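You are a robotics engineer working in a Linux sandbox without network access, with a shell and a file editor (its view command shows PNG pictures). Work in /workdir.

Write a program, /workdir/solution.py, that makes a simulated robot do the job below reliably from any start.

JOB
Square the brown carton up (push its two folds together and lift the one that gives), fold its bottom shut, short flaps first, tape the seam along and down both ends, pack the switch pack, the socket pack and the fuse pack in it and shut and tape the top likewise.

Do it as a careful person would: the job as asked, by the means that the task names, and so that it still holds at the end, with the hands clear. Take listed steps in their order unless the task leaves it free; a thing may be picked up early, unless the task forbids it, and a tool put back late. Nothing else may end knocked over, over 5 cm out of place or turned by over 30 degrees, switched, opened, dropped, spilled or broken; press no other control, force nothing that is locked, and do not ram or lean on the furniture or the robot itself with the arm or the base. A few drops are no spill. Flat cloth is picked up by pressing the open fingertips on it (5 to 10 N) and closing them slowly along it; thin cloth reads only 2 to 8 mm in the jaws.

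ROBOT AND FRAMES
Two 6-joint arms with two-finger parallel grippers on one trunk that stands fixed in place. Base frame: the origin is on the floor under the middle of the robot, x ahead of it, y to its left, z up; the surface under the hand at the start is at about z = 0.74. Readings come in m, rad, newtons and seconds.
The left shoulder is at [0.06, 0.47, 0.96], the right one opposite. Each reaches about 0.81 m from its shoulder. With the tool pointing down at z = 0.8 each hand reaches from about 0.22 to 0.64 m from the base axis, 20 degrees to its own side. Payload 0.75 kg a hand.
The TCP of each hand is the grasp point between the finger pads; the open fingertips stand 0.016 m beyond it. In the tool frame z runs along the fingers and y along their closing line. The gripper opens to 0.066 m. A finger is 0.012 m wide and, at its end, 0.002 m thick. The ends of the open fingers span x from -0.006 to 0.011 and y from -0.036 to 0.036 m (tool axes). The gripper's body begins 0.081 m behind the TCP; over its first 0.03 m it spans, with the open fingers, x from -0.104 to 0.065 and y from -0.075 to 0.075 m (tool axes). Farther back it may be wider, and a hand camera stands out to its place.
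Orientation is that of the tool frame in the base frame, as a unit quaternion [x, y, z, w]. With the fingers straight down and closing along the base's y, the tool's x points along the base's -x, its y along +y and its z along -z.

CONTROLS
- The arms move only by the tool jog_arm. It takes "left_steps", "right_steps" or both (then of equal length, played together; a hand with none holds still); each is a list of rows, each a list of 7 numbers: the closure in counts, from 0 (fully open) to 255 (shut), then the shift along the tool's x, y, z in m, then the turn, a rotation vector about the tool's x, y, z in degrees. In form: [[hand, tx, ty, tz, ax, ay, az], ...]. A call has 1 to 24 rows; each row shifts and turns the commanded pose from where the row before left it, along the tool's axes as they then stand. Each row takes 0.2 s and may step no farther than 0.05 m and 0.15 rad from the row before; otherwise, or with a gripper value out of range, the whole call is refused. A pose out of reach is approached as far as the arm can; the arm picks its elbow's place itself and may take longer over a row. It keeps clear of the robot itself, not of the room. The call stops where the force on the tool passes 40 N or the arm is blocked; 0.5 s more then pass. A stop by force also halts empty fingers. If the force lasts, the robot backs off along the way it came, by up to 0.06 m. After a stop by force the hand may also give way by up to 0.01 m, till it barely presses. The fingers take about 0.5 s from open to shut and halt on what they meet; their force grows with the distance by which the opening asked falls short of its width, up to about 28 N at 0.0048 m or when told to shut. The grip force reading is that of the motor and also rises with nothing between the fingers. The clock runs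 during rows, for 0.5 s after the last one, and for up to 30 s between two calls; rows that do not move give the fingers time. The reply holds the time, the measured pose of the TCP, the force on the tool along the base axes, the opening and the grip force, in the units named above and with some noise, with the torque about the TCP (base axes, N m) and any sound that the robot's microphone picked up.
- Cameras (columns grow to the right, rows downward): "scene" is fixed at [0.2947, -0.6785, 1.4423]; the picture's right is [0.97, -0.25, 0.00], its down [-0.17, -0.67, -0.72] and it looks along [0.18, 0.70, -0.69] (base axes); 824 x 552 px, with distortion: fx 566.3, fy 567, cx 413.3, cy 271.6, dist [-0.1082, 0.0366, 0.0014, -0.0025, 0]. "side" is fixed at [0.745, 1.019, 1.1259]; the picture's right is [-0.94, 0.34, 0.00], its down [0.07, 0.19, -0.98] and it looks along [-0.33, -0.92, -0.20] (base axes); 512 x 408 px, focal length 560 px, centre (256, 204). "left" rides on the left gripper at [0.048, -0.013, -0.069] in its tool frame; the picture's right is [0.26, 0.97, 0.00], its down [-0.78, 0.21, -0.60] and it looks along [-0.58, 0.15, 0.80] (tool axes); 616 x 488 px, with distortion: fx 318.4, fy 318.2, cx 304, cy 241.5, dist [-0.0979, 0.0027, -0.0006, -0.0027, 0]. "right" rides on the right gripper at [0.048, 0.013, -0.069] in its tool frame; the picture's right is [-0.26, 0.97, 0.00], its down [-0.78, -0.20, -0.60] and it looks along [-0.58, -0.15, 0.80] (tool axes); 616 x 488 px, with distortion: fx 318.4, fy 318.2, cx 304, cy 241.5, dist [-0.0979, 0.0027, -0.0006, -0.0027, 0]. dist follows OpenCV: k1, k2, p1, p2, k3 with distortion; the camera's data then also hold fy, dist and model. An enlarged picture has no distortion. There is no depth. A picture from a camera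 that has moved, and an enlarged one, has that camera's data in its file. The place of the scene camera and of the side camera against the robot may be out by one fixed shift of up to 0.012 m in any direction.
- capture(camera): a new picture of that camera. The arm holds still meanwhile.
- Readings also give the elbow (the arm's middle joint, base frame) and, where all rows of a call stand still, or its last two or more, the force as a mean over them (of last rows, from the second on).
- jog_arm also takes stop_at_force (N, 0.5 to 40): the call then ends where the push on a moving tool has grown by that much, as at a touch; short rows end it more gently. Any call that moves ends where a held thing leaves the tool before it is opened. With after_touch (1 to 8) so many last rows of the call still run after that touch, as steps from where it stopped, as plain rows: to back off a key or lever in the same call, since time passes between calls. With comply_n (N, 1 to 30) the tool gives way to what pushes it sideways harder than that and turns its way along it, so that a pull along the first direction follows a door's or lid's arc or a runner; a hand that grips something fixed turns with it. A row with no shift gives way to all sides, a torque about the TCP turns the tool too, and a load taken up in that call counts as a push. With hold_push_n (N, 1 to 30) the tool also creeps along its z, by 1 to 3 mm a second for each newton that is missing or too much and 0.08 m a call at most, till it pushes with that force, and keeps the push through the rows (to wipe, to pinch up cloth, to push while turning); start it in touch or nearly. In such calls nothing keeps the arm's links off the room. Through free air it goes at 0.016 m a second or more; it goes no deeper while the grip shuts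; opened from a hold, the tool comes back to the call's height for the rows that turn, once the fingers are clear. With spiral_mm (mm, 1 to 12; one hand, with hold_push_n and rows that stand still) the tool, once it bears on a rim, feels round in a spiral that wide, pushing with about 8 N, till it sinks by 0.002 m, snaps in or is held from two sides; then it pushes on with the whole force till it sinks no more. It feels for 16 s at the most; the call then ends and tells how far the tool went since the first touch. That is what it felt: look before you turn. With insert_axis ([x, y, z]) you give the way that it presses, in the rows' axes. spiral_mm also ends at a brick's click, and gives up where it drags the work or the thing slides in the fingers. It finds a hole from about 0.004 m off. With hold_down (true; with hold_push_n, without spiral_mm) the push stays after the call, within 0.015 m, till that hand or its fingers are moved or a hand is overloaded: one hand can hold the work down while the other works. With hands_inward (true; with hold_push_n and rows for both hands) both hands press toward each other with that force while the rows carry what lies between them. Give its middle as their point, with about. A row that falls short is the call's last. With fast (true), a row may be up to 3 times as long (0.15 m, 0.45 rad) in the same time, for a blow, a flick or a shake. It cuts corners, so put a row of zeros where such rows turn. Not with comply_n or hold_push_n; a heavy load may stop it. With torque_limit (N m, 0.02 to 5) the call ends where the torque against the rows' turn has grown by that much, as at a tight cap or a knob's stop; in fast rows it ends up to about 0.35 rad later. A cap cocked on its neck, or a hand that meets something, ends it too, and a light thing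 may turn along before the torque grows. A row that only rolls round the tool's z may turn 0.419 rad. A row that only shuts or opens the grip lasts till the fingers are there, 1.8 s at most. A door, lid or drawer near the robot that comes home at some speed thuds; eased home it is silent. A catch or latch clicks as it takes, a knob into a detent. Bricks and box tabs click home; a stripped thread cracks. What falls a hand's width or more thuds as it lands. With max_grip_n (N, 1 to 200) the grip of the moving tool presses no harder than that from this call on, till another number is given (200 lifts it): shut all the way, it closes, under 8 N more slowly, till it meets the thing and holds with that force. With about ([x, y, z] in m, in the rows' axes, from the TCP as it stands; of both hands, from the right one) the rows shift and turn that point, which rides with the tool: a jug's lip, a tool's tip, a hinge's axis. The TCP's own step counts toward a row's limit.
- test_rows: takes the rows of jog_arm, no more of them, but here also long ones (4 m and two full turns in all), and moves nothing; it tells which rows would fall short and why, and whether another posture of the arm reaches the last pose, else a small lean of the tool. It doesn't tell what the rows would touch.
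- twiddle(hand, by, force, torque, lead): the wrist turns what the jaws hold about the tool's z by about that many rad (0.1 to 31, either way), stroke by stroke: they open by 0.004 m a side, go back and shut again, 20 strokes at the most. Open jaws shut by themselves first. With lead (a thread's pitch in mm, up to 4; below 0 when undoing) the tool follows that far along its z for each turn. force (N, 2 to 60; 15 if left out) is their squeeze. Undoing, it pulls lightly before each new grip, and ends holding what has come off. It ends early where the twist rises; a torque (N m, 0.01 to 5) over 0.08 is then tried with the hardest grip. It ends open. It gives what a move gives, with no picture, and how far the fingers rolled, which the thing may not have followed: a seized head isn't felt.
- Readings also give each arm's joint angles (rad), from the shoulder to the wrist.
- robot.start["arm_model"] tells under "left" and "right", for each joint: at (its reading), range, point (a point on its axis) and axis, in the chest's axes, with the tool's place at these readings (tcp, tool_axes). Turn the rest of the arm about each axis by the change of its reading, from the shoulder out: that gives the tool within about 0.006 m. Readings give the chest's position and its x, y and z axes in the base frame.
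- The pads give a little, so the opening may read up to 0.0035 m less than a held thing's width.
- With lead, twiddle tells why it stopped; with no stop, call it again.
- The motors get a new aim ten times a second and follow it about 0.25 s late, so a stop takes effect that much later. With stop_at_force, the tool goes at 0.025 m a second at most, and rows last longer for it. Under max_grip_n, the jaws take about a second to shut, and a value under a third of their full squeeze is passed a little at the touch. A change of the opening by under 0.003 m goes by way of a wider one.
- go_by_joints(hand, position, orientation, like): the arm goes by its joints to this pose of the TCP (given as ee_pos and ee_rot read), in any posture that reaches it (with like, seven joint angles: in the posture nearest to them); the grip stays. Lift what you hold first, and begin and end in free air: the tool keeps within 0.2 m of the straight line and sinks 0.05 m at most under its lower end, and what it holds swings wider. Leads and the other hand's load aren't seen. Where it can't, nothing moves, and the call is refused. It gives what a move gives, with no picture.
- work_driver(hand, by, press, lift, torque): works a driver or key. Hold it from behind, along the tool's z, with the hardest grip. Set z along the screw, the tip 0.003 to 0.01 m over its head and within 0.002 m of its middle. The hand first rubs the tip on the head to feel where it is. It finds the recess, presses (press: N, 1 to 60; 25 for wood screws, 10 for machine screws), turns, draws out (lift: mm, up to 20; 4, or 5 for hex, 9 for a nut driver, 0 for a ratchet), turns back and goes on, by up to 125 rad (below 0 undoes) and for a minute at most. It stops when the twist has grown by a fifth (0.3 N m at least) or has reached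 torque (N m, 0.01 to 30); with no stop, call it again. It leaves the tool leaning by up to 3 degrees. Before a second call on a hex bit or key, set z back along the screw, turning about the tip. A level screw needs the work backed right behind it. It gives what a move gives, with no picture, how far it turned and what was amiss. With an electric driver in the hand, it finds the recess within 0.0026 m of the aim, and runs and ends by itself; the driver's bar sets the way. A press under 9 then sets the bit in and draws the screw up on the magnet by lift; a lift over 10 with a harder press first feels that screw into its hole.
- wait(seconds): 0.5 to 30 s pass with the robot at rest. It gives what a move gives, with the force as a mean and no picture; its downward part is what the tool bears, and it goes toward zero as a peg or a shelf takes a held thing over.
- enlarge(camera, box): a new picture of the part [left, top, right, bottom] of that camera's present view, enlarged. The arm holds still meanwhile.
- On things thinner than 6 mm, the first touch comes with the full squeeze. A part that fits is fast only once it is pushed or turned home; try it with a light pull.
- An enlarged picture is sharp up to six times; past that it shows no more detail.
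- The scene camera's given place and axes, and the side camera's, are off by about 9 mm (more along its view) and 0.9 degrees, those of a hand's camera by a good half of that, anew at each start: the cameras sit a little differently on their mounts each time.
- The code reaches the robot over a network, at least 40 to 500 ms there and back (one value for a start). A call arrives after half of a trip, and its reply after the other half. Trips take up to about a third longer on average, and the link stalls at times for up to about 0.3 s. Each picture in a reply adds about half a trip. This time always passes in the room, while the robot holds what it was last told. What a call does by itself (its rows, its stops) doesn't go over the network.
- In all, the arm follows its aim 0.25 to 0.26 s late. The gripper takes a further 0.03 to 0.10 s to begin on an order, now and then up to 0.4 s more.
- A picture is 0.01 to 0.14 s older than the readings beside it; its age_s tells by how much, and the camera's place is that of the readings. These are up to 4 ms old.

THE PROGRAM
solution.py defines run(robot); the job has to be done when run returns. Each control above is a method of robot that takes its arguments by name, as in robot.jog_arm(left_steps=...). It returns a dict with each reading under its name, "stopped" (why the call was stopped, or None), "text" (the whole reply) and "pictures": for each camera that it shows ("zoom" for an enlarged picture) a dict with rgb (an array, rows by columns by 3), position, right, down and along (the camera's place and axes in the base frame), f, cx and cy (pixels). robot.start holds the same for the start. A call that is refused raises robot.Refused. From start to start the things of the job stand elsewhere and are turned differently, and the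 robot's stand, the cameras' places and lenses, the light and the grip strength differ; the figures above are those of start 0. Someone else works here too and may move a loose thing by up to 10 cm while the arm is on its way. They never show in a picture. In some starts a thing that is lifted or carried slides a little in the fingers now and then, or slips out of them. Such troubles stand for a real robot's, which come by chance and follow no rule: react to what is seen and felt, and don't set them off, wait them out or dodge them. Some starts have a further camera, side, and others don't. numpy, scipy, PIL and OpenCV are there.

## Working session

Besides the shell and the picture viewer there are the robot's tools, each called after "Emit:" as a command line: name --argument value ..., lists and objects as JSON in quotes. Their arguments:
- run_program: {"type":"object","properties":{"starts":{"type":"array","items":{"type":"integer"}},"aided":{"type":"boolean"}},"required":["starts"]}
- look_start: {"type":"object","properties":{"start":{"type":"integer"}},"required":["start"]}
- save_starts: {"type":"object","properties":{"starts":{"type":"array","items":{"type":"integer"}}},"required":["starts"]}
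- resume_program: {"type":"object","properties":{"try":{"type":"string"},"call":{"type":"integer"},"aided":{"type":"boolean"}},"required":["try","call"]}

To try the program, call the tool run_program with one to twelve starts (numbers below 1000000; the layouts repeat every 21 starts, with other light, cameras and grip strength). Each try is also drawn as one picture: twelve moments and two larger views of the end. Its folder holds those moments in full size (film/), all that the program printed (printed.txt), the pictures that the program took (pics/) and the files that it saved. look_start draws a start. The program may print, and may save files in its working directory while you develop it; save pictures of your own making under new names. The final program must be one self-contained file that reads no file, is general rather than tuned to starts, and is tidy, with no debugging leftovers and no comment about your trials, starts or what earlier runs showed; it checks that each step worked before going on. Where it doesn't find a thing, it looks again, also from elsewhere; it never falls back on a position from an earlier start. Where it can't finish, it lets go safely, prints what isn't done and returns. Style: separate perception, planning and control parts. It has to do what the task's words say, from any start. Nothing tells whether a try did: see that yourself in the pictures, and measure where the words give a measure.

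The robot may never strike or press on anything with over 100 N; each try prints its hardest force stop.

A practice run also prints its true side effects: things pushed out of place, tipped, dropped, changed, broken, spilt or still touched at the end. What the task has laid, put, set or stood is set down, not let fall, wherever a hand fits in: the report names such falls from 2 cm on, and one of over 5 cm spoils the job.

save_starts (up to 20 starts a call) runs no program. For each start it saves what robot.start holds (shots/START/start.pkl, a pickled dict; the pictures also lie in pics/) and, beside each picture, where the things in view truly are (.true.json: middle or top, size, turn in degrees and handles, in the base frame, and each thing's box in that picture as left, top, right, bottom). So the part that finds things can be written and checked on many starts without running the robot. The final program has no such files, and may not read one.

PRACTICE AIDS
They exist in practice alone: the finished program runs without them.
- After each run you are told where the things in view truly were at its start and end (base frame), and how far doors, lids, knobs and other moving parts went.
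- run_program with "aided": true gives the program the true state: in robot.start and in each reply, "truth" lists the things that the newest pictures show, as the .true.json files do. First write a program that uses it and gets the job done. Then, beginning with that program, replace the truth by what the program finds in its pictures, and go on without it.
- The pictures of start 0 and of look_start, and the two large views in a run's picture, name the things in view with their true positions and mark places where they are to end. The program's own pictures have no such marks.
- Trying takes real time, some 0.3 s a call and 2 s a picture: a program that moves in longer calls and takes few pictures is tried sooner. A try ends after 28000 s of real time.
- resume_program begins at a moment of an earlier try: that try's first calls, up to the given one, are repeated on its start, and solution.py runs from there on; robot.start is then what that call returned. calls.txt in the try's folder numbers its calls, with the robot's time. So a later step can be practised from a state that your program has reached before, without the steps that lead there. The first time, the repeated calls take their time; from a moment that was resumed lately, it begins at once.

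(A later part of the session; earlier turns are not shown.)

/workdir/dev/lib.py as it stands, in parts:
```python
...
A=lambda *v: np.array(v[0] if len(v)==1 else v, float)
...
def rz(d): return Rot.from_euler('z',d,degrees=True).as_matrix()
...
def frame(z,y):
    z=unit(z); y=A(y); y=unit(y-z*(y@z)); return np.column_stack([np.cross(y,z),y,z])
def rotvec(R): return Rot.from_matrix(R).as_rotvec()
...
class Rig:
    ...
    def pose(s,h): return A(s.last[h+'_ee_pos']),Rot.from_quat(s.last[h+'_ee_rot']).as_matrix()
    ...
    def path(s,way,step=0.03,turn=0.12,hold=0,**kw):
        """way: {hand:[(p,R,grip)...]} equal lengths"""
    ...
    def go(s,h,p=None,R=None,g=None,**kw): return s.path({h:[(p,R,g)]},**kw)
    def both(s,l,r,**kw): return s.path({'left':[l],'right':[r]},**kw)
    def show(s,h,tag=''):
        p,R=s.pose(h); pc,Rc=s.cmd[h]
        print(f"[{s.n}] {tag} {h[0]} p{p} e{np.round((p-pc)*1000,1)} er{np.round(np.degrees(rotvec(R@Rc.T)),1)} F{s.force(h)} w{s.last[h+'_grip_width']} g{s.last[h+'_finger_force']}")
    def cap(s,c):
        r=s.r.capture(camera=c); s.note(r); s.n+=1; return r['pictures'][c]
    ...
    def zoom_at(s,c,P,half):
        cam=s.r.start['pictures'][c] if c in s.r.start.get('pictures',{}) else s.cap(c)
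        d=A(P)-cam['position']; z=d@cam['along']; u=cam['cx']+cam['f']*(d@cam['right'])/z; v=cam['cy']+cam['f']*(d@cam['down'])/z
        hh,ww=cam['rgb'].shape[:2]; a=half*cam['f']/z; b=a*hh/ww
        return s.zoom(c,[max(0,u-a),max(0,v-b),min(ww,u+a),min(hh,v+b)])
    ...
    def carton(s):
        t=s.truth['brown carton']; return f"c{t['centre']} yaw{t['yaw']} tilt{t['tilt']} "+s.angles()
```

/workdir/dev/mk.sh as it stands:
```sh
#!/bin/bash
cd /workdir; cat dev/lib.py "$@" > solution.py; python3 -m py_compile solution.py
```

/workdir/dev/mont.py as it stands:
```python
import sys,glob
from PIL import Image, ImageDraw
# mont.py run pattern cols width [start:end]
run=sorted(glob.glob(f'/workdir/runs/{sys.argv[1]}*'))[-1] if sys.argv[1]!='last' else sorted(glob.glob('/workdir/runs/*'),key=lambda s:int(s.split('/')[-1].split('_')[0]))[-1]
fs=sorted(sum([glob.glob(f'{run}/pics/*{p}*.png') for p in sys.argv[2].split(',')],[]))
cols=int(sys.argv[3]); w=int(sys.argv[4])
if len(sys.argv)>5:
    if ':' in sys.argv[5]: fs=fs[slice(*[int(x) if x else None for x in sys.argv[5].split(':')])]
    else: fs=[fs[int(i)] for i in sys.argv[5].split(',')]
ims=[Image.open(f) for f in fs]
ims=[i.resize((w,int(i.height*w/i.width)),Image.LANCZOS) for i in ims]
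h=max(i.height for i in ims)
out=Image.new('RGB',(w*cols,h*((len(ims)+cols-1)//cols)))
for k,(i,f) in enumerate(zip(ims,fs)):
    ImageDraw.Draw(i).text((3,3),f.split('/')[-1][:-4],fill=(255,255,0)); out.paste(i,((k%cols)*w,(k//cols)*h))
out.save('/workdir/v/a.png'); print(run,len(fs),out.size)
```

View /workdir/v/a.png

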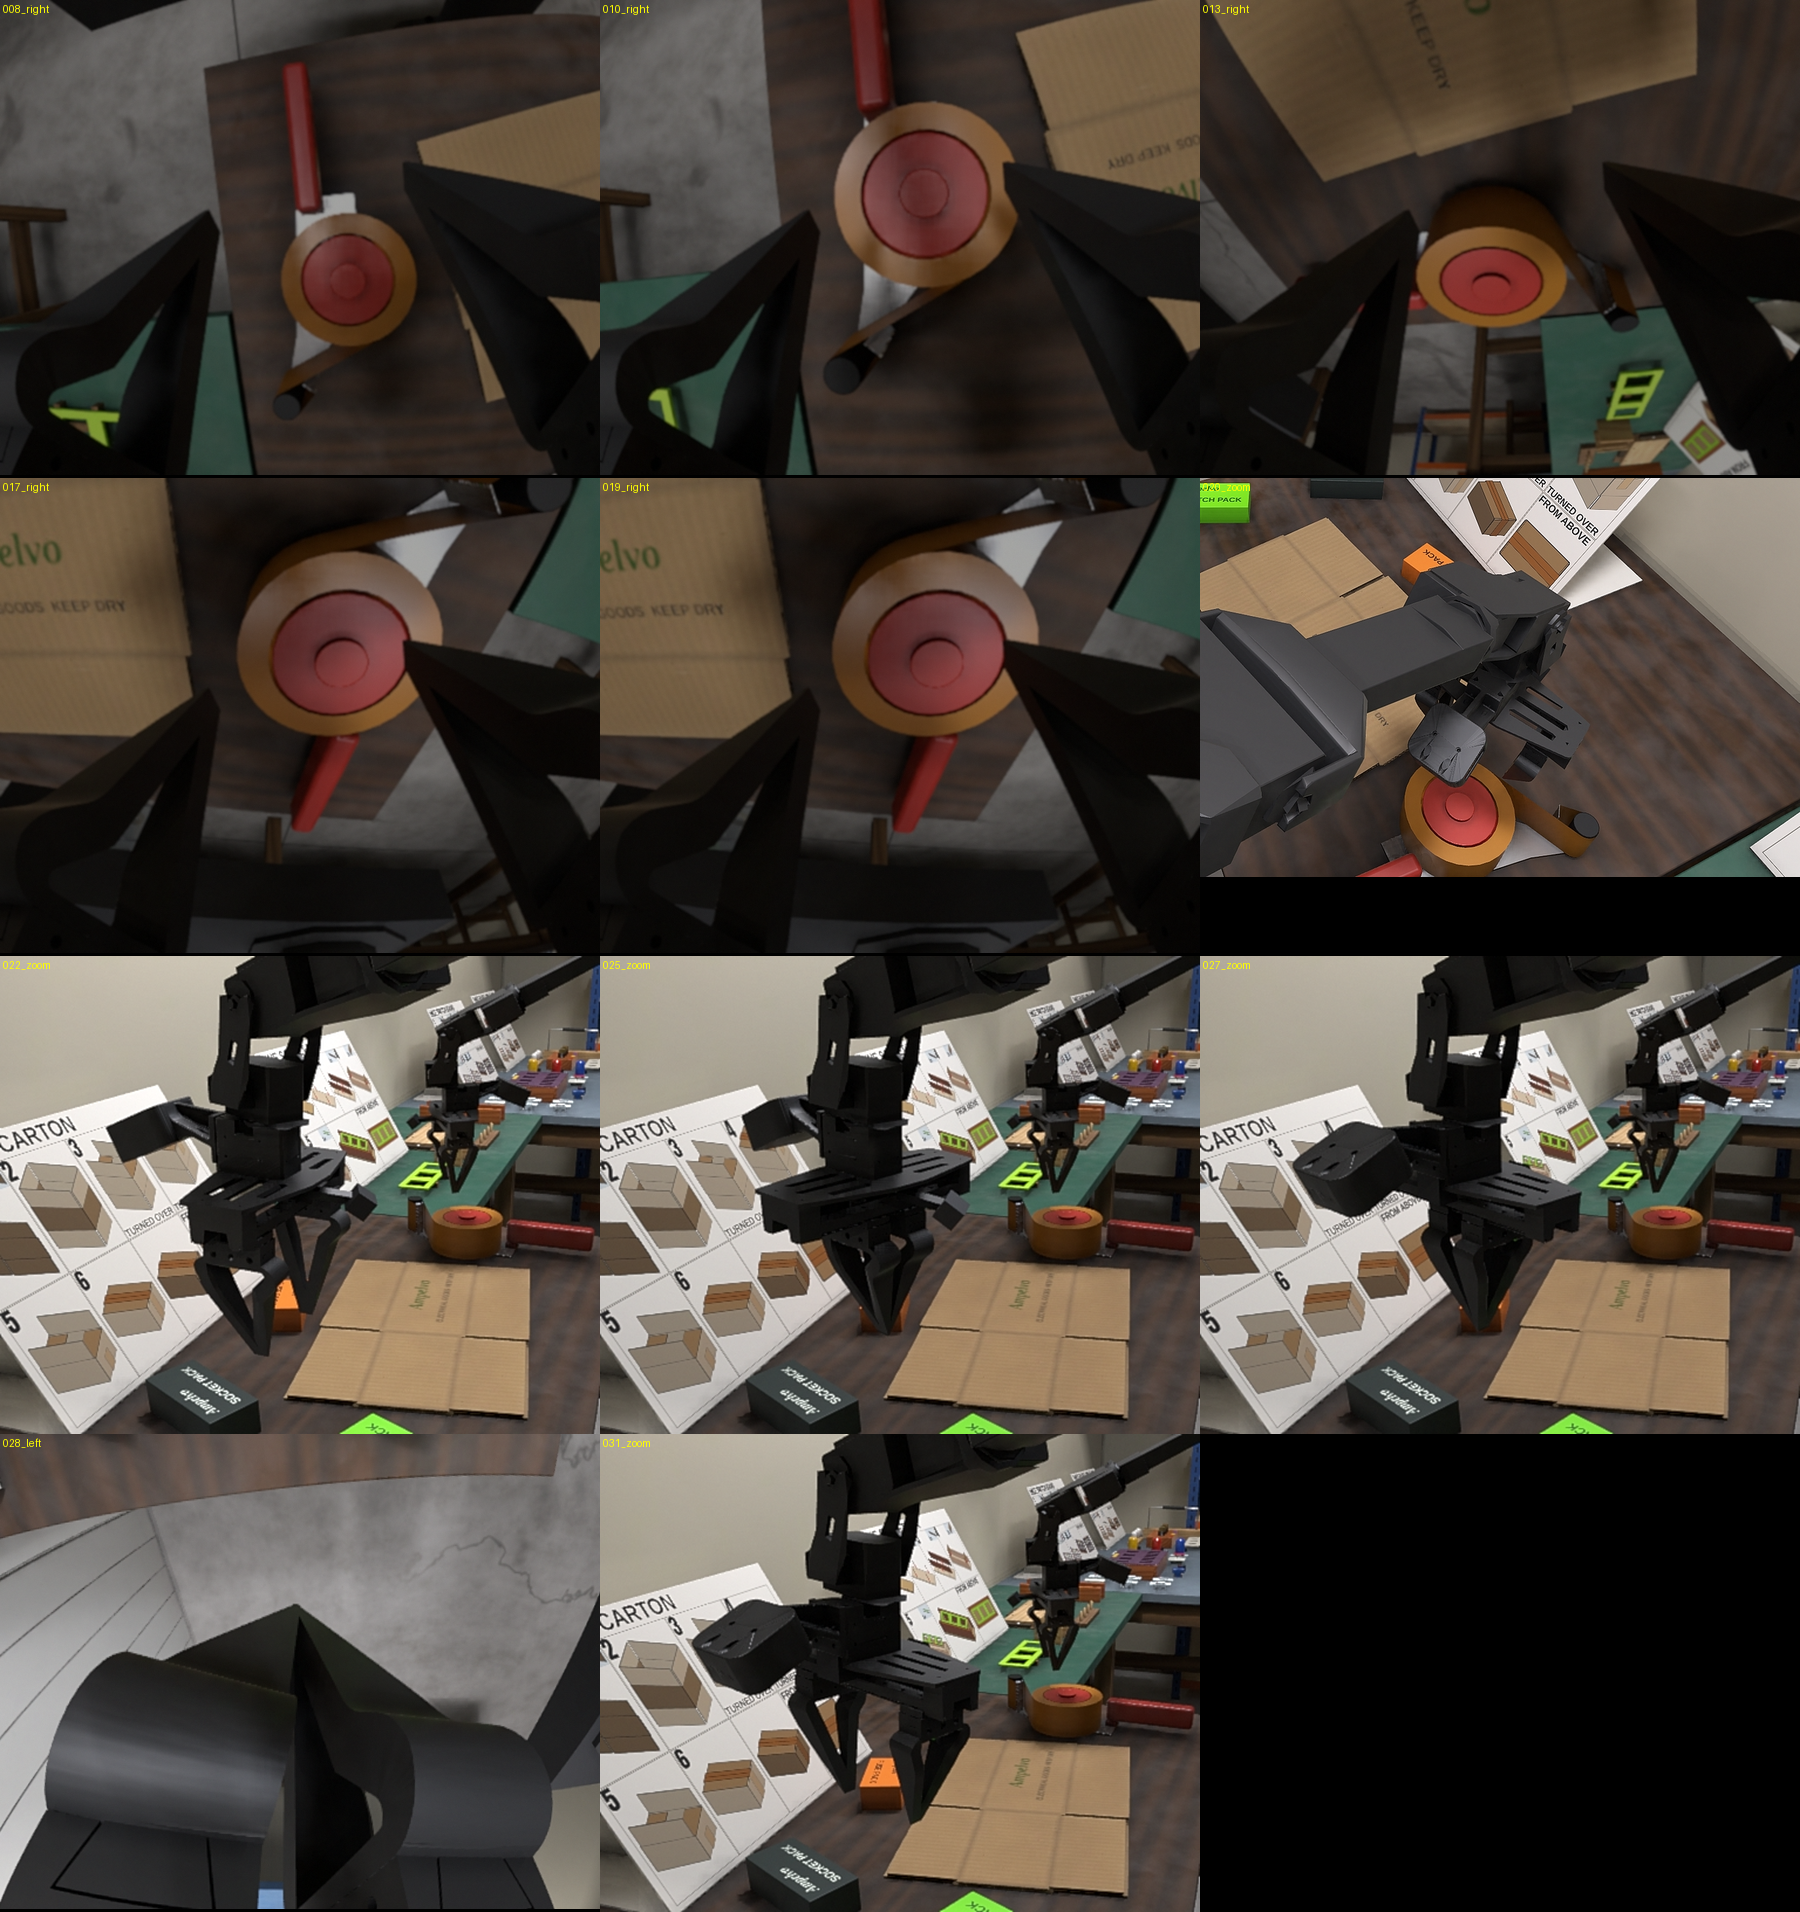

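```bash
cd /workdir; cat > dev/vis.py <<'EOF'
import numpy as np, json, cv2
from PIL import Image
def load(f):
    c=json.load(open(f[:-4]+'.json')); c['rgb']=np.array(Image.open(f).convert('RGB')); return c
def project(c,P):
    P=np.asarray(P,float); d=P-np.array(c['position']); z=d@np.array(c['along']); x=d@np.array(c['right'])/z; y=d@np.array(c['down'])/z
    k1,k2,p1,p2,k3=c.get('dist',[0]*5); r=x*x+y*y; s=1+k1*r+k2*r*r+k3*r**3
    xd=x*s+2*p1*x*y+p2*(r+2*x*x); yd=y*s+p1*(r+2*y*y)+2*p2*x*y
    return np.stack([c['cx']+c['f']*xd,c['cy']+c.get('fy',c['f'])*yd],-1)
def ortho(c,x0,x1,y0,y1,z,res):
    X,Y=np.meshgrid(np.arange(x0,x1,res),np.arange(y1,y0,-res))
    uv=project(c,np.stack([X,Y,np.full_like(X,z)],-1)).astype(np.float32)
    return cv2.remap(c['rgb'],uv[...,0],uv[...,1],cv2.INTER_CUBIC)
EOF
python3 -c "
import sys; sys.path.insert(0,'dev')
from vis import *
out=[]
for f,z in (('008',0.793),('010',0.793)):
    c=load(f'runs/003_start3/pics/{f}_right.png')
    o=ortho(c,0.26,0.62,-0.46,-0.29,z,0.00025)
    o=(255*(o/255.)**0.5).astype(np.uint8).copy()
    for k in range(26,62,2):
        u=int((k/100-0.26)/0.00025); cv2.line(o,(u,0),(u,o.shape[0]),(0,255,255),1); cv2.putText(o,str(k),(u+2,12),0,0.45,(0,0,255))
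    for k in range(-46,-29,2):
        v=int((-0.29-k/100)/0.00025); cv2.line(o,(0,v),(o.shape[1],v),(0,255,255),1); cv2.putText(o,str(k),(2,v-2),0,0.45,(0,0,255))
    out.append(o)
Image.fromarray(np.vstack(out)).save('v/a.png')
"
```

```text
(no output)
```

View /workdir/v/a.png

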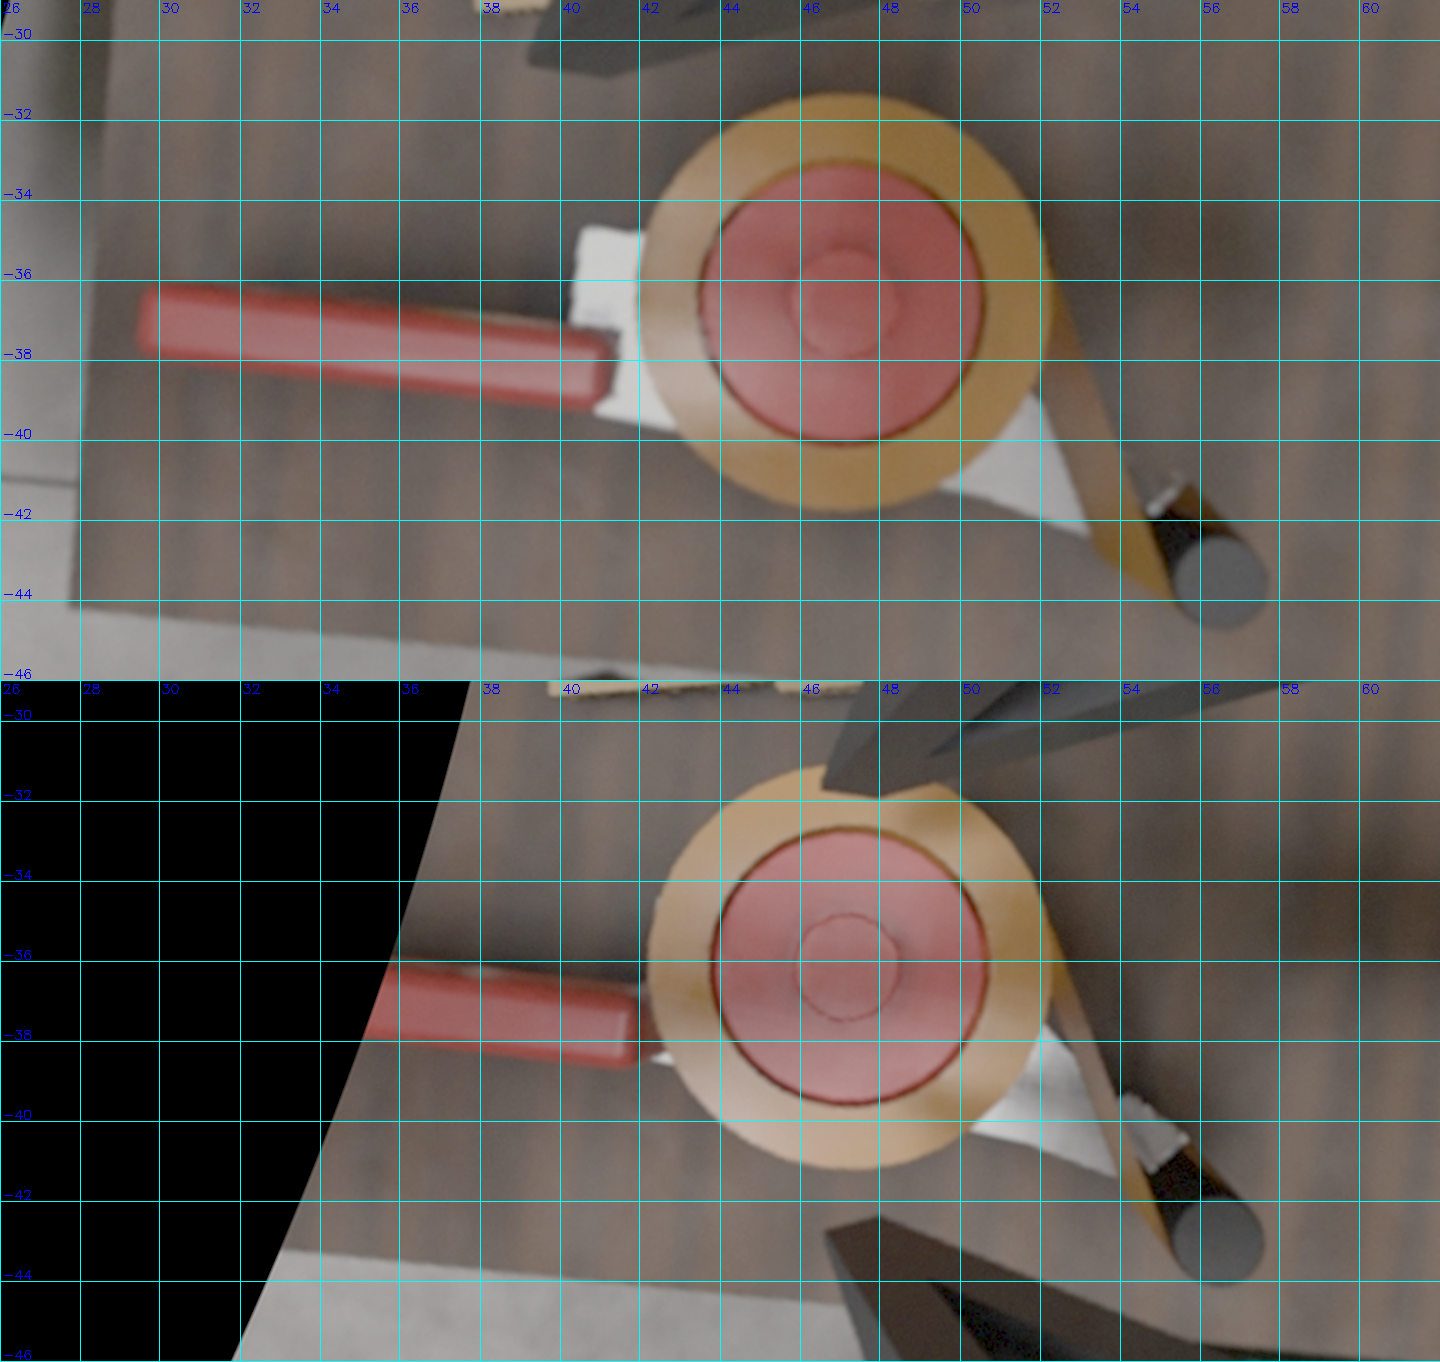

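```bash
cd /workdir; cat >> dev/lib.py <<'EOF'
LIM=np.array([[-3.054,3.054],[-1.815,1.2217],[0.035,3.107],[-3.054,3.054],[-1.8326,2.199],[-3.054,3.054]])
L1=math.hypot(.3,.06); OFF=math.atan2(.06,.3); L2=0.3; L3=0.2
def shoulder(h): return A(0.06,0.47 if h=='left' else -0.47,0.96)
def _r(ax,a): return Rot.from_euler(ax,a).as_matrix()
def fk(h,q):
    az=-q[0] if h=='left' else q[0]
    R=_r('z',az); e=shoulder(h)+R@_r('y',q[1]+OFF)@A(0,0,L1)
    R=R@_r('y',q[1]+q[2]); w=e+R@A(0,0,L2)
    sg=-1 if h=='left' else 1
    R=R@_r('z',sg*q[3])@_r('y',q[4])@_r('z',sg*q[5])
    return w+R[:,2]*L3,R,e,w
def ik(h,p,R,flip=False):
    w=A(p)-R[:,2]*L3-shoulder(h); az=math.atan2(w[1],w[0]); r=math.hypot(w[0],w[1]); d=np.linalg.norm(w)
    c=(d*d-L1*L1-L2*L2)/(2*L1*L2)
    if abs(c)>1: return None
    b=math.acos(c); a=math.atan2(r,w[2])-math.atan2(L2*math.sin(b),L1+L2*c)
    M=(_r('z',az)@_r('y',a+b)).T@R
    q5=math.acos(np.clip(M[2,2],-1,1)); q4=math.atan2(M[1,2],M[0,2]); q6=math.atan2(M[2,1],-M[2,0])
    if flip: q5=-q5; q4=(q4+2*math.pi)%(2*math.pi)-math.pi; q6=(q6+2*math.pi)%(2*math.pi)-math.pi
    sg=-1 if h=='left' else 1
    return A(sg*az,a-OFF,b+OFF,sg*q4,q5,sg*q6)
def joints(r,h): return np.delete(A(r[h+'_joint angles']),2)
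EOF
python3 -c "
import sys; sys.path.insert(0,'dev')
from lib import *
for i in (0,5):
  s=pickle.load(open(f'shots/{i}/start.pkl','rb'))
  for h in H:
    q=joints(s,h); p,R,e,w=fk(h,q); R0=Rot.from_quat(s[h+'_ee_rot']).as_matrix()
    print(p-s[h+'_ee_pos'],e-s[h+'_elbow'],np.degrees(rotvec(R@R0.T)),ik(h,s[h+'_ee_pos'],R0)-q)
"
cat > dev/e2.py <<'EOF'
def run(robot):
    g=Rig(robot)
    t=g.truth['brown carton']; c=A(t['centre']); c[2]=0.74; u=rz(t['yaw'])@A(1,0,0); v=np.cross([0,0,1],u); Z=A(0,0,1)
    Lf=c-0.11*u; K=c+0.11*u; Rf=c+0.26*u
    def tool(inward,tilt):
        z=-Z*math.cos(math.radians(tilt))+inward*math.sin(math.radians(tilt))
        return frame(z,np.cross(Z,inward))
    RL=tool(u,15); RR=tool(-u,20)
    tip=lambda P,R: P-R@A(-0.006,0,0.016)
    g.both((tip(Lf-0.02*u+0.06*Z,RL),RL),(tip(Rf+0.02*u+0.06*Z,RR),RR)); g.show('left'); g.show('right')
    for h in H: print(joints(g.last,h),ik(h,*g.pose(h)))
    for dz in (0.02,0.01,0.005,0,-0.005,-0.01):
        g.both((tip(Lf-0.02*u+dz*Z,RL),RL),(tip(Rf+0.02*u+dz*Z,RR),RR),step=0.01); g.show('left',dz); g.show('right',dz)
    g.cap('left'); g.cap('right'); g.zoom_at('scene',c+0.075*u+0.05*Z,0.3); g.zoom_at('side',c+0.075*u+0.05*Z,0.3)
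EOF
dev/mk.sh dev/e2.py
```

```text
[ 0.0002 -0.0002 -0.0006] [ 0.0009 -0.001   0.0005] [0.0025 0.0524 0.0578] [ 0.0004 -0.0015 -0.0001 -0.0007  0.001  -0.0006]
[ 0.0003  0.0001 -0.0004] [ 0.0019  0.0019 -0.0007] [-0.0471  0.0967  0.0567] [ 0.001  -0.002   0.0017 -0.001  -0.0012  0.0019]
[ 0.0007 -0.0005 -0.0001] [0.0016 0.0003 0.0006] [-0.0689  0.0321 -0.1139] [ 0.0013 -0.0025  0.0027 -0.0011  0.0003  0.0032]
[-0.0001  0.0002 -0.0005] [ 0.0007 -0.001  -0.0014] [ 0.0427  0.1117 -0.0735] [ 0.0004 -0.001  -0.     -0.002   0.0004 -0.0006]
```

Emit:
run_program --starts '[3]' --aided true

```text
start 3: the program ran to its end; ended at 11 s after 11 calls; force stops 0; side effects: pk gun is still touched; picture: runs/004_start3/film.png
truly, at the start (base frame, m): brown carton middle [0.441, -0.016, 0.742], turned -81.0 degrees; switch pack middle [0.394, 0.199, 0.757], turned -23.0 degrees; brown carton inside top [0.397, -0.023, 0.818], turned -81.0 degrees; socket pack middle [0.609, 0.167, 0.759], turned -26.0 degrees; fuse pack middle [0.633, -0.07, 0.757], turned 108.0 degrees; brown carton left bottom flap middle [0.352, 0.006, 0.748], turned to 0.0 degrees (shut 90.0, open 0.0); brown carton back bottom flap middle [0.376, -0.178, 0.751], turned to 0.0 degrees (shut 90.0, open 0.0); brown carton left wall middle [0.436, 0.019, 0.748], turned to 2.0 degrees (shut 90.0, open 0.0); brown carton front bottom flap middle [0.353, -0.03, 0.742], turned to 0.0 degrees (shut 90.0, open 0.0); brown carton right bottom flap middle [0.386, -0.212, 0.744], turned to -0.0 degrees (shut 90.0, open 0.0); brown carton back wall middle [0.464, -0.164, 0.751], turned to 178.0 degrees (shut 90.0, open 0.0); brown carton left top flap middle [0.52, 0.032, 0.748],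 turned to 0.0 degrees (shut 90.0, open 0.0); brown carton right wall middle [0.47, -0.199, 0.744], turned to 2.0 degrees (shut 90.0, open 0.0); brown carton front top flap middle [0.529, -0.002, 0.742], turned to 0.0 degrees (shut 90.0, open 0.0); brown carton back top flap middle [0.552, -0.151, 0.751], turned to 0.0 degrees (shut 90.0, open 0.0); red tape gun middle [0.43, -0.377, 0.769], turned -2.0 degrees
truly, at the end (base frame, m): brown carton middle [0.441, -0.016, 0.742], turned -81.0 degrees; switch pack middle [0.394, 0.199, 0.757], turned -23.0 degrees; brown carton inside top [0.397, -0.023, 0.818], turned -81.0 degrees; socket pack middle [0.609, 0.167, 0.759], turned -26.0 degrees; fuse pack middle [0.633, -0.07, 0.757], turned 108.0 degrees; brown carton right wall middle [0.47, -0.199, 0.744], turned to 2.0 degrees (shut 90.0, open 0.0); brown carton left wall middle [0.436, 0.019, 0.748], turned to 2.0 degrees (shut 90.0, open 0.0); red tape gun middle [0.43, -0.388, 0.773], turned -6.0 degrees; brown carton right top flap middle [0.553, -0.186, 0.744], turned to -0.0 degrees (shut 90.0, open 0.0); brown carton back wall middle [0.464, -0.164, 0.751], turned to 178.0 degrees (shut 90.0, open 0.0); brown carton left bottom flap middle [0.352, 0.006, 0.748], turned to 0.0 degrees (shut 90.0, open 0.0); brown carton left top flap middle [0.52, 0.032, 0.748], turned to 0.0 degrees (shut 90.0, open 0.0); brown carton back bottom flap middle [0.376, -0.178, 0.751], turned to 0.0 degrees (shut 90.0, open 0.0); brown carton back top flap middle [0.552, -0.151, 0.751], turned to 0.0 degrees (shut 90.0, open 0.0); brown carton front bottom flap middle [0.353, -0.03, 0.742], turned to 0.0 degrees (shut 90.0, open 0.0); brown carton front top flap middle [0.529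, -0.002, 0.742], turned to 0.0 degrees (shut 90.0, open 0.0)
truly, parts that move: brown carton left bottom flap turns from 90 (shut) to 0 (open) degrees: 0 at the start, 0 to 0 on the way, 0 at the end; brown carton back bottom flap turns from 90 (shut) to 0 (open) degrees: 0 at the start, 0 to 0 on the way, 0 at the end; brown carton left wall turns from 90 (shut) to 0 (open) degrees: 2 at the start, 2 to 2 on the way, 2 at the end; brown carton front bottom flap turns from 90 (shut) to 0 (open) degrees: 0 at the start, 0 to 0 on the way, 0 at the end; brown carton right bottom flap turns from 90 (shut) to 0 (open) degrees: -0 at the start, -0 to -0 on the way, -0 at the end; brown carton back wall turns from 90 (shut) to 0 (open) degrees: 178 at the start, 178 to 178 on the way, 178 at the end; brown carton left top flap turns from 90 (shut) to 0 (open) degrees: 0 at the start, 0 to 0 on the way, 0 at the end; brown carton right wall turns from 90 (shut) to 0 (open) degrees: 2 at the start, 2 to 2 on the way, 2 at the end
[1]  l p[0.415  0.1217 0.8137] e[-4.1 -0.5 -0.2] er[ 0.2  0.2 -0.2] F[-6.6  4.6  1.4] w0.066 g0.1
[1]  r p[ 0.484  -0.3014  0.8123] e[-2.5  2.1 -0.7] er[ 0.5  0.8 -0.1] F[-8.7 -0.6  0.9] w0.066 g0.0
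[ 0.709  0.572  1.611  0.243  0.777 -0.866] [ 0.708   0.5709  1.6144  0.2435  0.7748 -0.8675]
[ 0.225  0.562  1.665  0.445  0.949 -1.77 ] [ 0.2233  0.5607  1.6649  0.4476  0.9522 -1.7705]
[2] 0.02 l p[0.4186 0.1181 0.7789] e[-0.5 -4.1  5. ] er[-0.4 -0.3 -0.2] F[-0.2 -1.   2.8] w0.066 g0.1
[2] 0.02 r p[ 0.4873 -0.2948  0.7802] e[0.8 8.7 7.2] er[ 1.2 -0.1  0. ] F[1.8 1.8 4.9] w0.066 g0.0
[3] 0.01 l p[0.4186 0.118  0.7681] e[-0.5 -4.2  4.2] er[-0.4 -0.3 -0.1] F[-0.4 -0.2  2.9] w0.066 g0.1
[3] 0.01 r p[ 0.4867 -0.2944  0.7694] e[0.2 9.1 6.4] er[ 1.2 -0.1  0. ] F[0.4 1.8 5.9] w0.066 g0.1
[4] 0.005 l p[0.4188 0.1178 0.7643] e[-0.3 -4.4  5.4] er[-0.5 -0.4 -0.2] F[ 0.8 -2.   3.2] w0.066 g0.1
[4] 0.005 r p[ 0.486  -0.2925  0.7643] e[-0.5 11.   6.3] er[1.2 0.  0.1] F[-2.1  1.   5.8] w0.0656 g0.0
[5] 0 l p[0.4186 0.1183 0.7603] e[-0.5 -3.9  6.4] er[-0.4 -0.3 -0.2] F[-1.8  2.3  8.9] w0.066 g0.1
[5] 0 r p[ 0.4863 -0.2924  0.7632] e[-0.2 11.1 10.2] er[ 1.3 -0.   0.1] F[-7.   0.5 16.3] w0.0661 g0.0
[6] -0.005 l p[0.4188 0.1182 0.7602] e[-0.3 -4.  11.3] er[-0.5 -0.3 -0.2] F[-5.1  4.1 14.5] w0.066 g0.1
[6] -0.005 r p[ 0.4867 -0.2923  0.7629] e[ 0.2 11.2 14.9] er[ 1.5  0.1 -0.2] F[-6.7 -1.3 23.4] w0.0661 g0.4
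[7] -0.01 l p[0.4191 0.1181 0.76  ] e[-0.  -4.1 16.1] er[-0.6 -0.2 -0.2] F[-7.7  8.8 21.7] w0.066 g0.0
[7] -0.01 r p[ 0.4866 -0.2914  0.7628] e[ 0.1 12.1 19.8] er[ 1.8  0.2 -0.5] F[-13.3  -2.8  29.8] w0.0661 g0.1
```

```bash
cd /workdir; python3 dev/mont.py last zoom,right,left 2 600 2:
```

```text
/workdir/runs/004_start3 4 (1200, 956)
```

View /workdir/v/a.png

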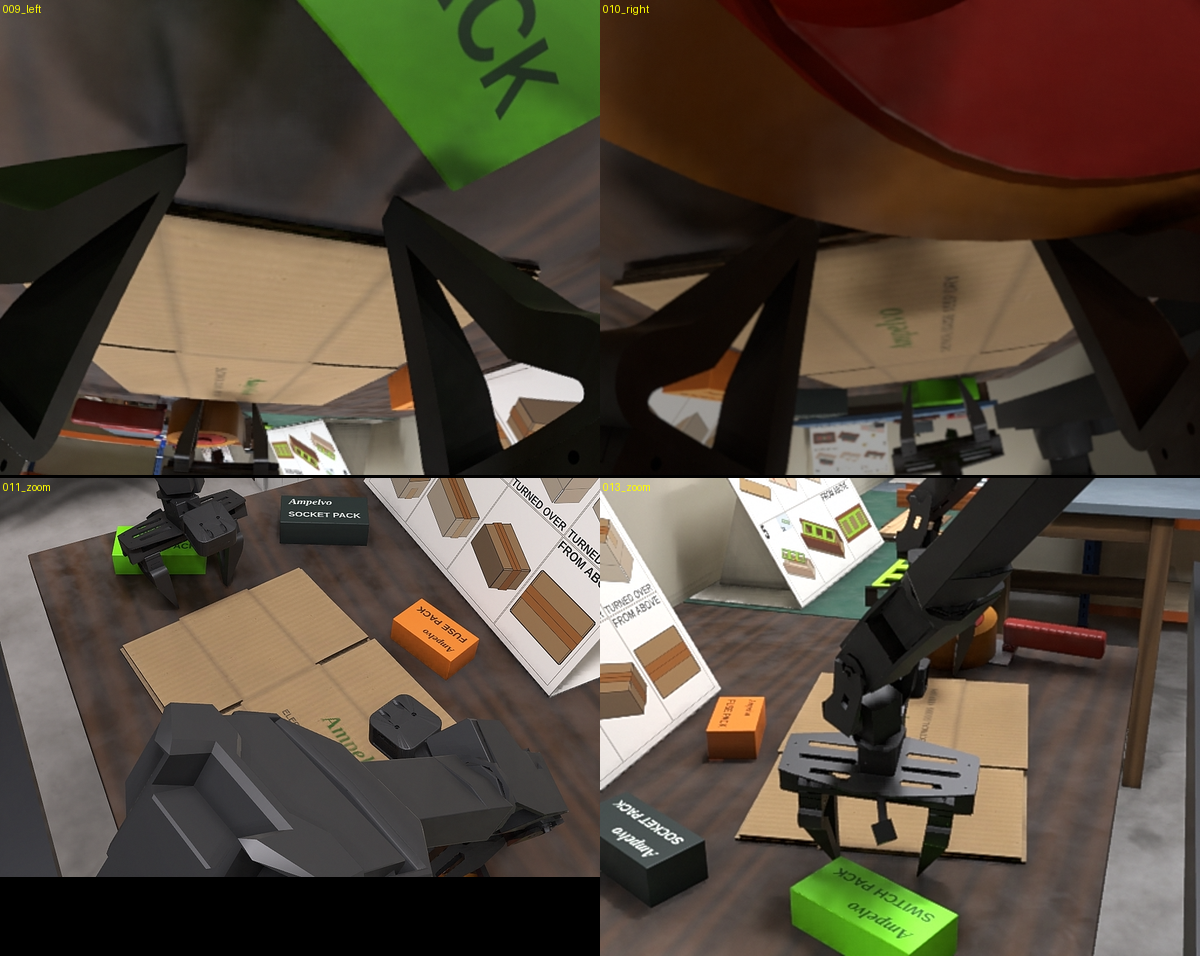

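```bash
cd /workdir; cat > dev/e2.py <<'EOF'
Z=A(0,0,1)
def cs(d): return math.cos(math.radians(d)),math.sin(math.radians(d))
def run(robot):
    g=Rig(robot)
    t=g.truth['brown carton']; c=A(t['centre']); c[2]=0.74; u=rz(t['yaw'])@A(1,0,0); v=np.cross([0,0,1],u)
    Lf=c-0.11*u; K=c+0.11*u; Rf=c+0.26*u
    def tool(inward,tilt):
        z=-Z*math.cos(math.radians(tilt))+inward*math.sin(math.radians(tilt))
        return frame(z,np.cross(Z,inward))
    RL=tool(u,10); RR=tool(-u,15)
    tip=lambda P,R: P-R@A(-0.006,0,0.016)
    def look():
        g.zoom_at('scene',c+0.075*u+0.05*Z,0.3); g.zoom_at('side',c+0.075*u+0.05*Z,0.3); print(g.carton())
    g.both((tip(Lf-0.018*u+0.06*Z,RL),RL),(tip(Rf+0.018*u+0.06*Z,RR),RR))
    g.both((tip(Lf-0.018*u-0.003*Z,RL),RL),(tip(Rf+0.018*u-0.003*Z,RR),RR),step=0.01); g.show('left'); g.show('right')
    dl,dr=[(g.pose(h)[0]-g.cmd[h][0])*Z-0.003*Z for h in H]
    g.both((tip(Lf+0.002*u-0.003*Z+dl,RL),RL),(tip(Rf-0.008*u-0.002*Z+dr,RR),RR),step=0.004); g.show('left'); g.show('right')
    look()
    for a0,a1 in ((2,15),(15,35),(35,60),(60,90),(90,110)):
        way={'left':[],'right':[]}
        for th in np.linspace(a0,a1,6)[1:]:
            co,si=cs(th); P=K+(0.15*co-0.010)*u+(0.15*si-0.005-0.02*si)*Z+dr
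            RLk=tool(u,10+min(th,90)/90*32)
            way['right'].append((tip(P,RR),RR)); way['left'].append((tip(Lf+0.002*u-0.002*Z+dl+0.02*Z*max(0,si-0.6)/0.4,RLk),RLk))
        g.path(way,step=0.01); g.show('left',a1); g.show('right',a1); look()
    g.go('right',g.cmd['right'][0]+0.1*u,step=0.01); look()
    g.r.wait(seconds=10); look()
EOF
dev/mk.sh dev/e2.py
```

```text
(no output)
```

Emit:
run_program --starts '[0]' --aided true

```text
start 0: the program ran to its end; ended at 40 s after 26 calls; force stops 0; side effects: none; picture: runs/005_start0/film.png
truly, at the start (base frame, m): brown carton middle [0.276, -0.046, 0.742], turned -81.0 degrees; switch pack middle [0.319, 0.161, 0.757], turned 91.0 degrees; brown carton inside top [0.232, -0.053, 0.818], turned -81.0 degrees; socket pack middle [0.468, 0.131, 0.759], turned -50.0 degrees; fuse pack middle [0.557, -0.043, 0.757], turned 97.0 degrees; brown carton left top flap middle [0.354, 0.002, 0.748], turned to 0.0 degrees (shut 90.0, open 0.0); brown carton back wall middle [0.3, -0.194, 0.751], turned to 178.0 degrees (shut 90.0, open 0.0); brown carton left wall middle [0.27, -0.011, 0.748], turned to 2.0 degrees (shut 90.0, open 0.0); brown carton back bottom flap middle [0.212, -0.208, 0.751], turned to 0.0 degrees (shut 90.0, open 0.0); brown carton front bottom flap middle [0.188, -0.06, 0.742], turned to 0.0 degrees (shut 90.0, open 0.0); brown carton left bottom flap middle [0.186, -0.025, 0.748], turned to 0.0 degrees (shut 90.0, open 0.0); brown carton back top flap middle [0.387, -0.18, 0.751], turned to 0.0 degrees (shut 90.0, open 0.0); brown carton front top flap middle [0.364, -0.032, 0.742], turned to 0.0 degrees (shut 90.0, open 0.0); brown carton right wall middle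 [0.305, -0.229, 0.744], turned to 2.0 degrees (shut 90.0, open 0.0); brown carton right bottom flap middle [0.221, -0.242, 0.744], turned to -0.0 degrees (shut 90.0, open 0.0); brown carton right top flap middle [0.389, -0.215, 0.744], turned to -0.0 degrees (shut 90.0, open 0.0)
truly, at the end (base frame, m): brown carton middle [0.282, -0.052, 0.742], turned -81.0 degrees; switch pack middle [0.319, 0.161, 0.757], turned 91.0 degrees; brown carton inside top [0.238, -0.058, 0.818], turned -81.0 degrees; socket pack middle [0.468, 0.131, 0.759], turned -50.0 degrees; fuse pack middle [0.557, -0.043, 0.757], turned 97.0 degrees; brown carton left wall middle [0.277, -0.017, 0.748], turned to 2.0 degrees (shut 90.0, open 0.0); brown carton back wall middle [0.305, -0.2, 0.751], turned to 178.0 degrees (shut 90.0, open 0.0); brown carton left bottom flap middle [0.193, -0.03, 0.749], turned to -1.2 degrees (shut 90.0, open 0.0); brown carton left top flap middle [0.361, -0.004, 0.748], turned to 0.0 degrees (shut 90.0, open 0.0); brown carton right wall middle [0.311, -0.235, 0.744], turned to 2.0 degrees (shut 90.0, open 0.0); brown carton back bottom flap middle [0.217, -0.213, 0.751], turned to 0.2 degrees (shut 90.0, open 0.0); brown carton right bottom flap middle [0.227, -0.247, 0.744], turned to 0.2 degrees (shut 90.0, open 0.0); brown carton front bottom flap middle [0.194, -0.065, 0.742], turned to 1.0 degrees (shut 90.0, open 0.0); brown carton back top flap middle [0.393, -0.186, 0.751], turned to 0.2 degrees (shut 90.0, open 0.0); brown carton front top flap middle [0.37, -0.038, 0.742], turned to 0.4 degrees (shut 90.0, open 0.0); brown carton right top flap middle [0.394, -0.221, 0.745], turned to 0.2 degrees (shut 90.0, open 0.0)
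truly, parts that move: brown carton left top flap turns from 90 (shut) to 0 (open) degrees: 0 at the start, 0 to 0 on the way, 0 at the end; brown carton back wall turns from 90 (shut) to 0 (open) degrees: 178 at the start, 175.3 to 178 on the way, 178 at the end; brown carton left wall turns from 90 (shut) to 0 (open) degrees: 2 at the start, 2 to 4.7 on the way, 2 at the end; brown carton back bottom flap turns from 90 (shut) to 0 (open) degrees: 0 at the start, 0 to 7.6 on the way, 0.2 at the end; brown carton front bottom flap turns from 90 (shut) to 0 (open) degrees: 0 at the start, 0 to 2 on the way, 1 at the end; brown carton left bottom flap turns from 90 (shut) to 0 (open) degrees: 0 at the start, -1.5 to 0 on the way, -1.2 at the end; brown carton back top flap turns from 90 (shut) to 0 (open) degrees: 0 at the start, 0 to 0.2 on the way, 0.2 at the end; brown carton front top flap turns from 90 (shut) to 0 (open) degrees: 0 at the start, 0 to 0.4 on the way, 0.4 at the end
[2]  l p[0.2597 0.0858 0.7615] e[ 5.1 -3.2  9.8] er[-0.8 -1.   0.1] F[-1.3  6.  16.9] w0.0659 g0.0
[2]  r p[ 0.3241 -0.3246  0.7565] e[3.1 5.8 5.6] er[ 1.  -0.4 -0.2] F[-0.1 -1.2  9.3] w0.0657 g0.1
[3]  l p[0.2614 0.0792 0.761 ] e[3.7 9.9 2.5] er[1.3 0.2 0. ] F[-6.8 20.1 15.4] w0.0659 g0.0
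[3]  r p[ 0.3159 -0.3049  0.7576] e[-1.1 -0.2  3.1] er[ 0.6  0.  -0.2] F[-4.6 -4.5  2.4] w0.0663 g0.0
c[0.279, -0.042, 0.742] yaw-83.0 tilt0 bbf=0 btf=0 bw=178 fbf=0 ftf=0 lbf=0 ltf=0 lw=2 rbf=-0 rtf=-0 rw=2
[6] 15 l p[0.263  0.0742 0.7616] e[5.5 3.6 3. ] er[0.8 0.2 0.4] F[ 1.1  4.5 12.6] w0.0659 g0.1
[6] 15 r p[ 0.3157 -0.3094  0.7782] e[ -0.2 -11.7  -6.9] er[-0.5  0.6 -1. ] F[  0.9 -11.5  -6.7] w0.0663 g0.0
c[0.279, -0.048, 0.749] yaw-84.0 tilt3 bbf=0 btf=0 bw=178 fbf=0 ftf=0 lbf=0 ltf=0 lw=2 rbf=-0 rtf=-0 rw=2
[9] 35 l p[0.2638 0.0754 0.7619] e[6.5 3.2 4.6] er[0.4 0.4 0.9] F[-2.  10.6 17.9] w0.0658 g0.0
[9] 35 r p[ 0.3174 -0.3022  0.8143] e[  5.  -26.3 -11.8] er[-1.3  1.7 -4. ] F[  2.5 -17.9 -11.8] w0.0663 g0.1
c[0.28, -0.046, 0.756] yaw-83.0 tilt7 bbf=8 btf=0 bw=175 fbf=2 ftf=0 lbf=-2 ltf=0 lw=5 rbf=-7 rtf=-0 rw=5
[12] 60 l p[0.2639 0.0719 0.7667] e[ 6.9 -2.1 -1.9] er[-0.1 -0.3  0.8] F[ 6.3 -8.1 -4.5] w0.0661 g0.1
[12] 60 r p[ 0.3017 -0.2303  0.8588] e[-3.2 -1.6 -5.3] er[-0.2  1.  -0. ] F[-0.2 -0.7 -5.2] w0.0663 g0.1
c[0.282, -0.052, 0.742] yaw-81.0 tilt0 bbf=0 btf=0 bw=178 fbf=1 ftf=0 lbf=-1 ltf=0 lw=2 rbf=0 rtf=0 rw=2
[15] 90 l p[0.2687 0.0721 0.7767] e[12.  -3.5  4. ] er[1.6 0.  1.8] F[ 8.8 -8.4 -1.6] w0.0661 g0.1
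[15] 90 r p[ 0.2919 -0.1568  0.8832] e[-1.3 -2.2  1.7] er[0.1 0.1 0. ] F[-4.9 -6.1 -0.2] w0.0663 g0.0
c[0.282, -0.052, 0.742] yaw-81.0 tilt0 bbf=0 btf=0 bw=178 fbf=1 ftf=0 lbf=-1 ltf=0 lw=2 rbf=0 rtf=0 rw=2
[18] 110 l p[0.2692 0.0721 0.7775] e[12.5 -3.5  7.9] er[ 1.1 -0.2  1.7] F[ 5.2 -5.3  0.8] w0.0661 g0.0
[18] 110 r p[ 0.2841 -0.1075  0.8752] e[-1.1 -3.6  1.5] er[-0.   0.1 -0.1] F[-3.9 -6.4  0.4] w0.0663 g0.1
c[0.282, -0.052, 0.742] yaw-81.0 tilt0 bbf=0 btf=0 bw=178 fbf=1 ftf=0 lbf=-1 ltf=0 lw=2 rbf=0 rtf=0 rw=2
c[0.282, -0.052, 0.742] yaw-81.0 tilt0 bbf=0 btf=0 bw=178 fbf=1 ftf=0 lbf=-1 ltf=0 lw=2 rbf=0 rtf=0 rw=2
c[0.282, -0.052, 0.742] yaw-81.0 tilt0 bbf=0 btf=0 bw=178 fbf=1 ftf=0 lbf=-1 ltf=0 lw=2 rbf=0 rtf=0 rw=2
```

```bash
cd /workdir; python3 dev/mont.py last zoom 4 420
```

```text
/workdir/runs/005_start0 16 (1680, 1336)
```

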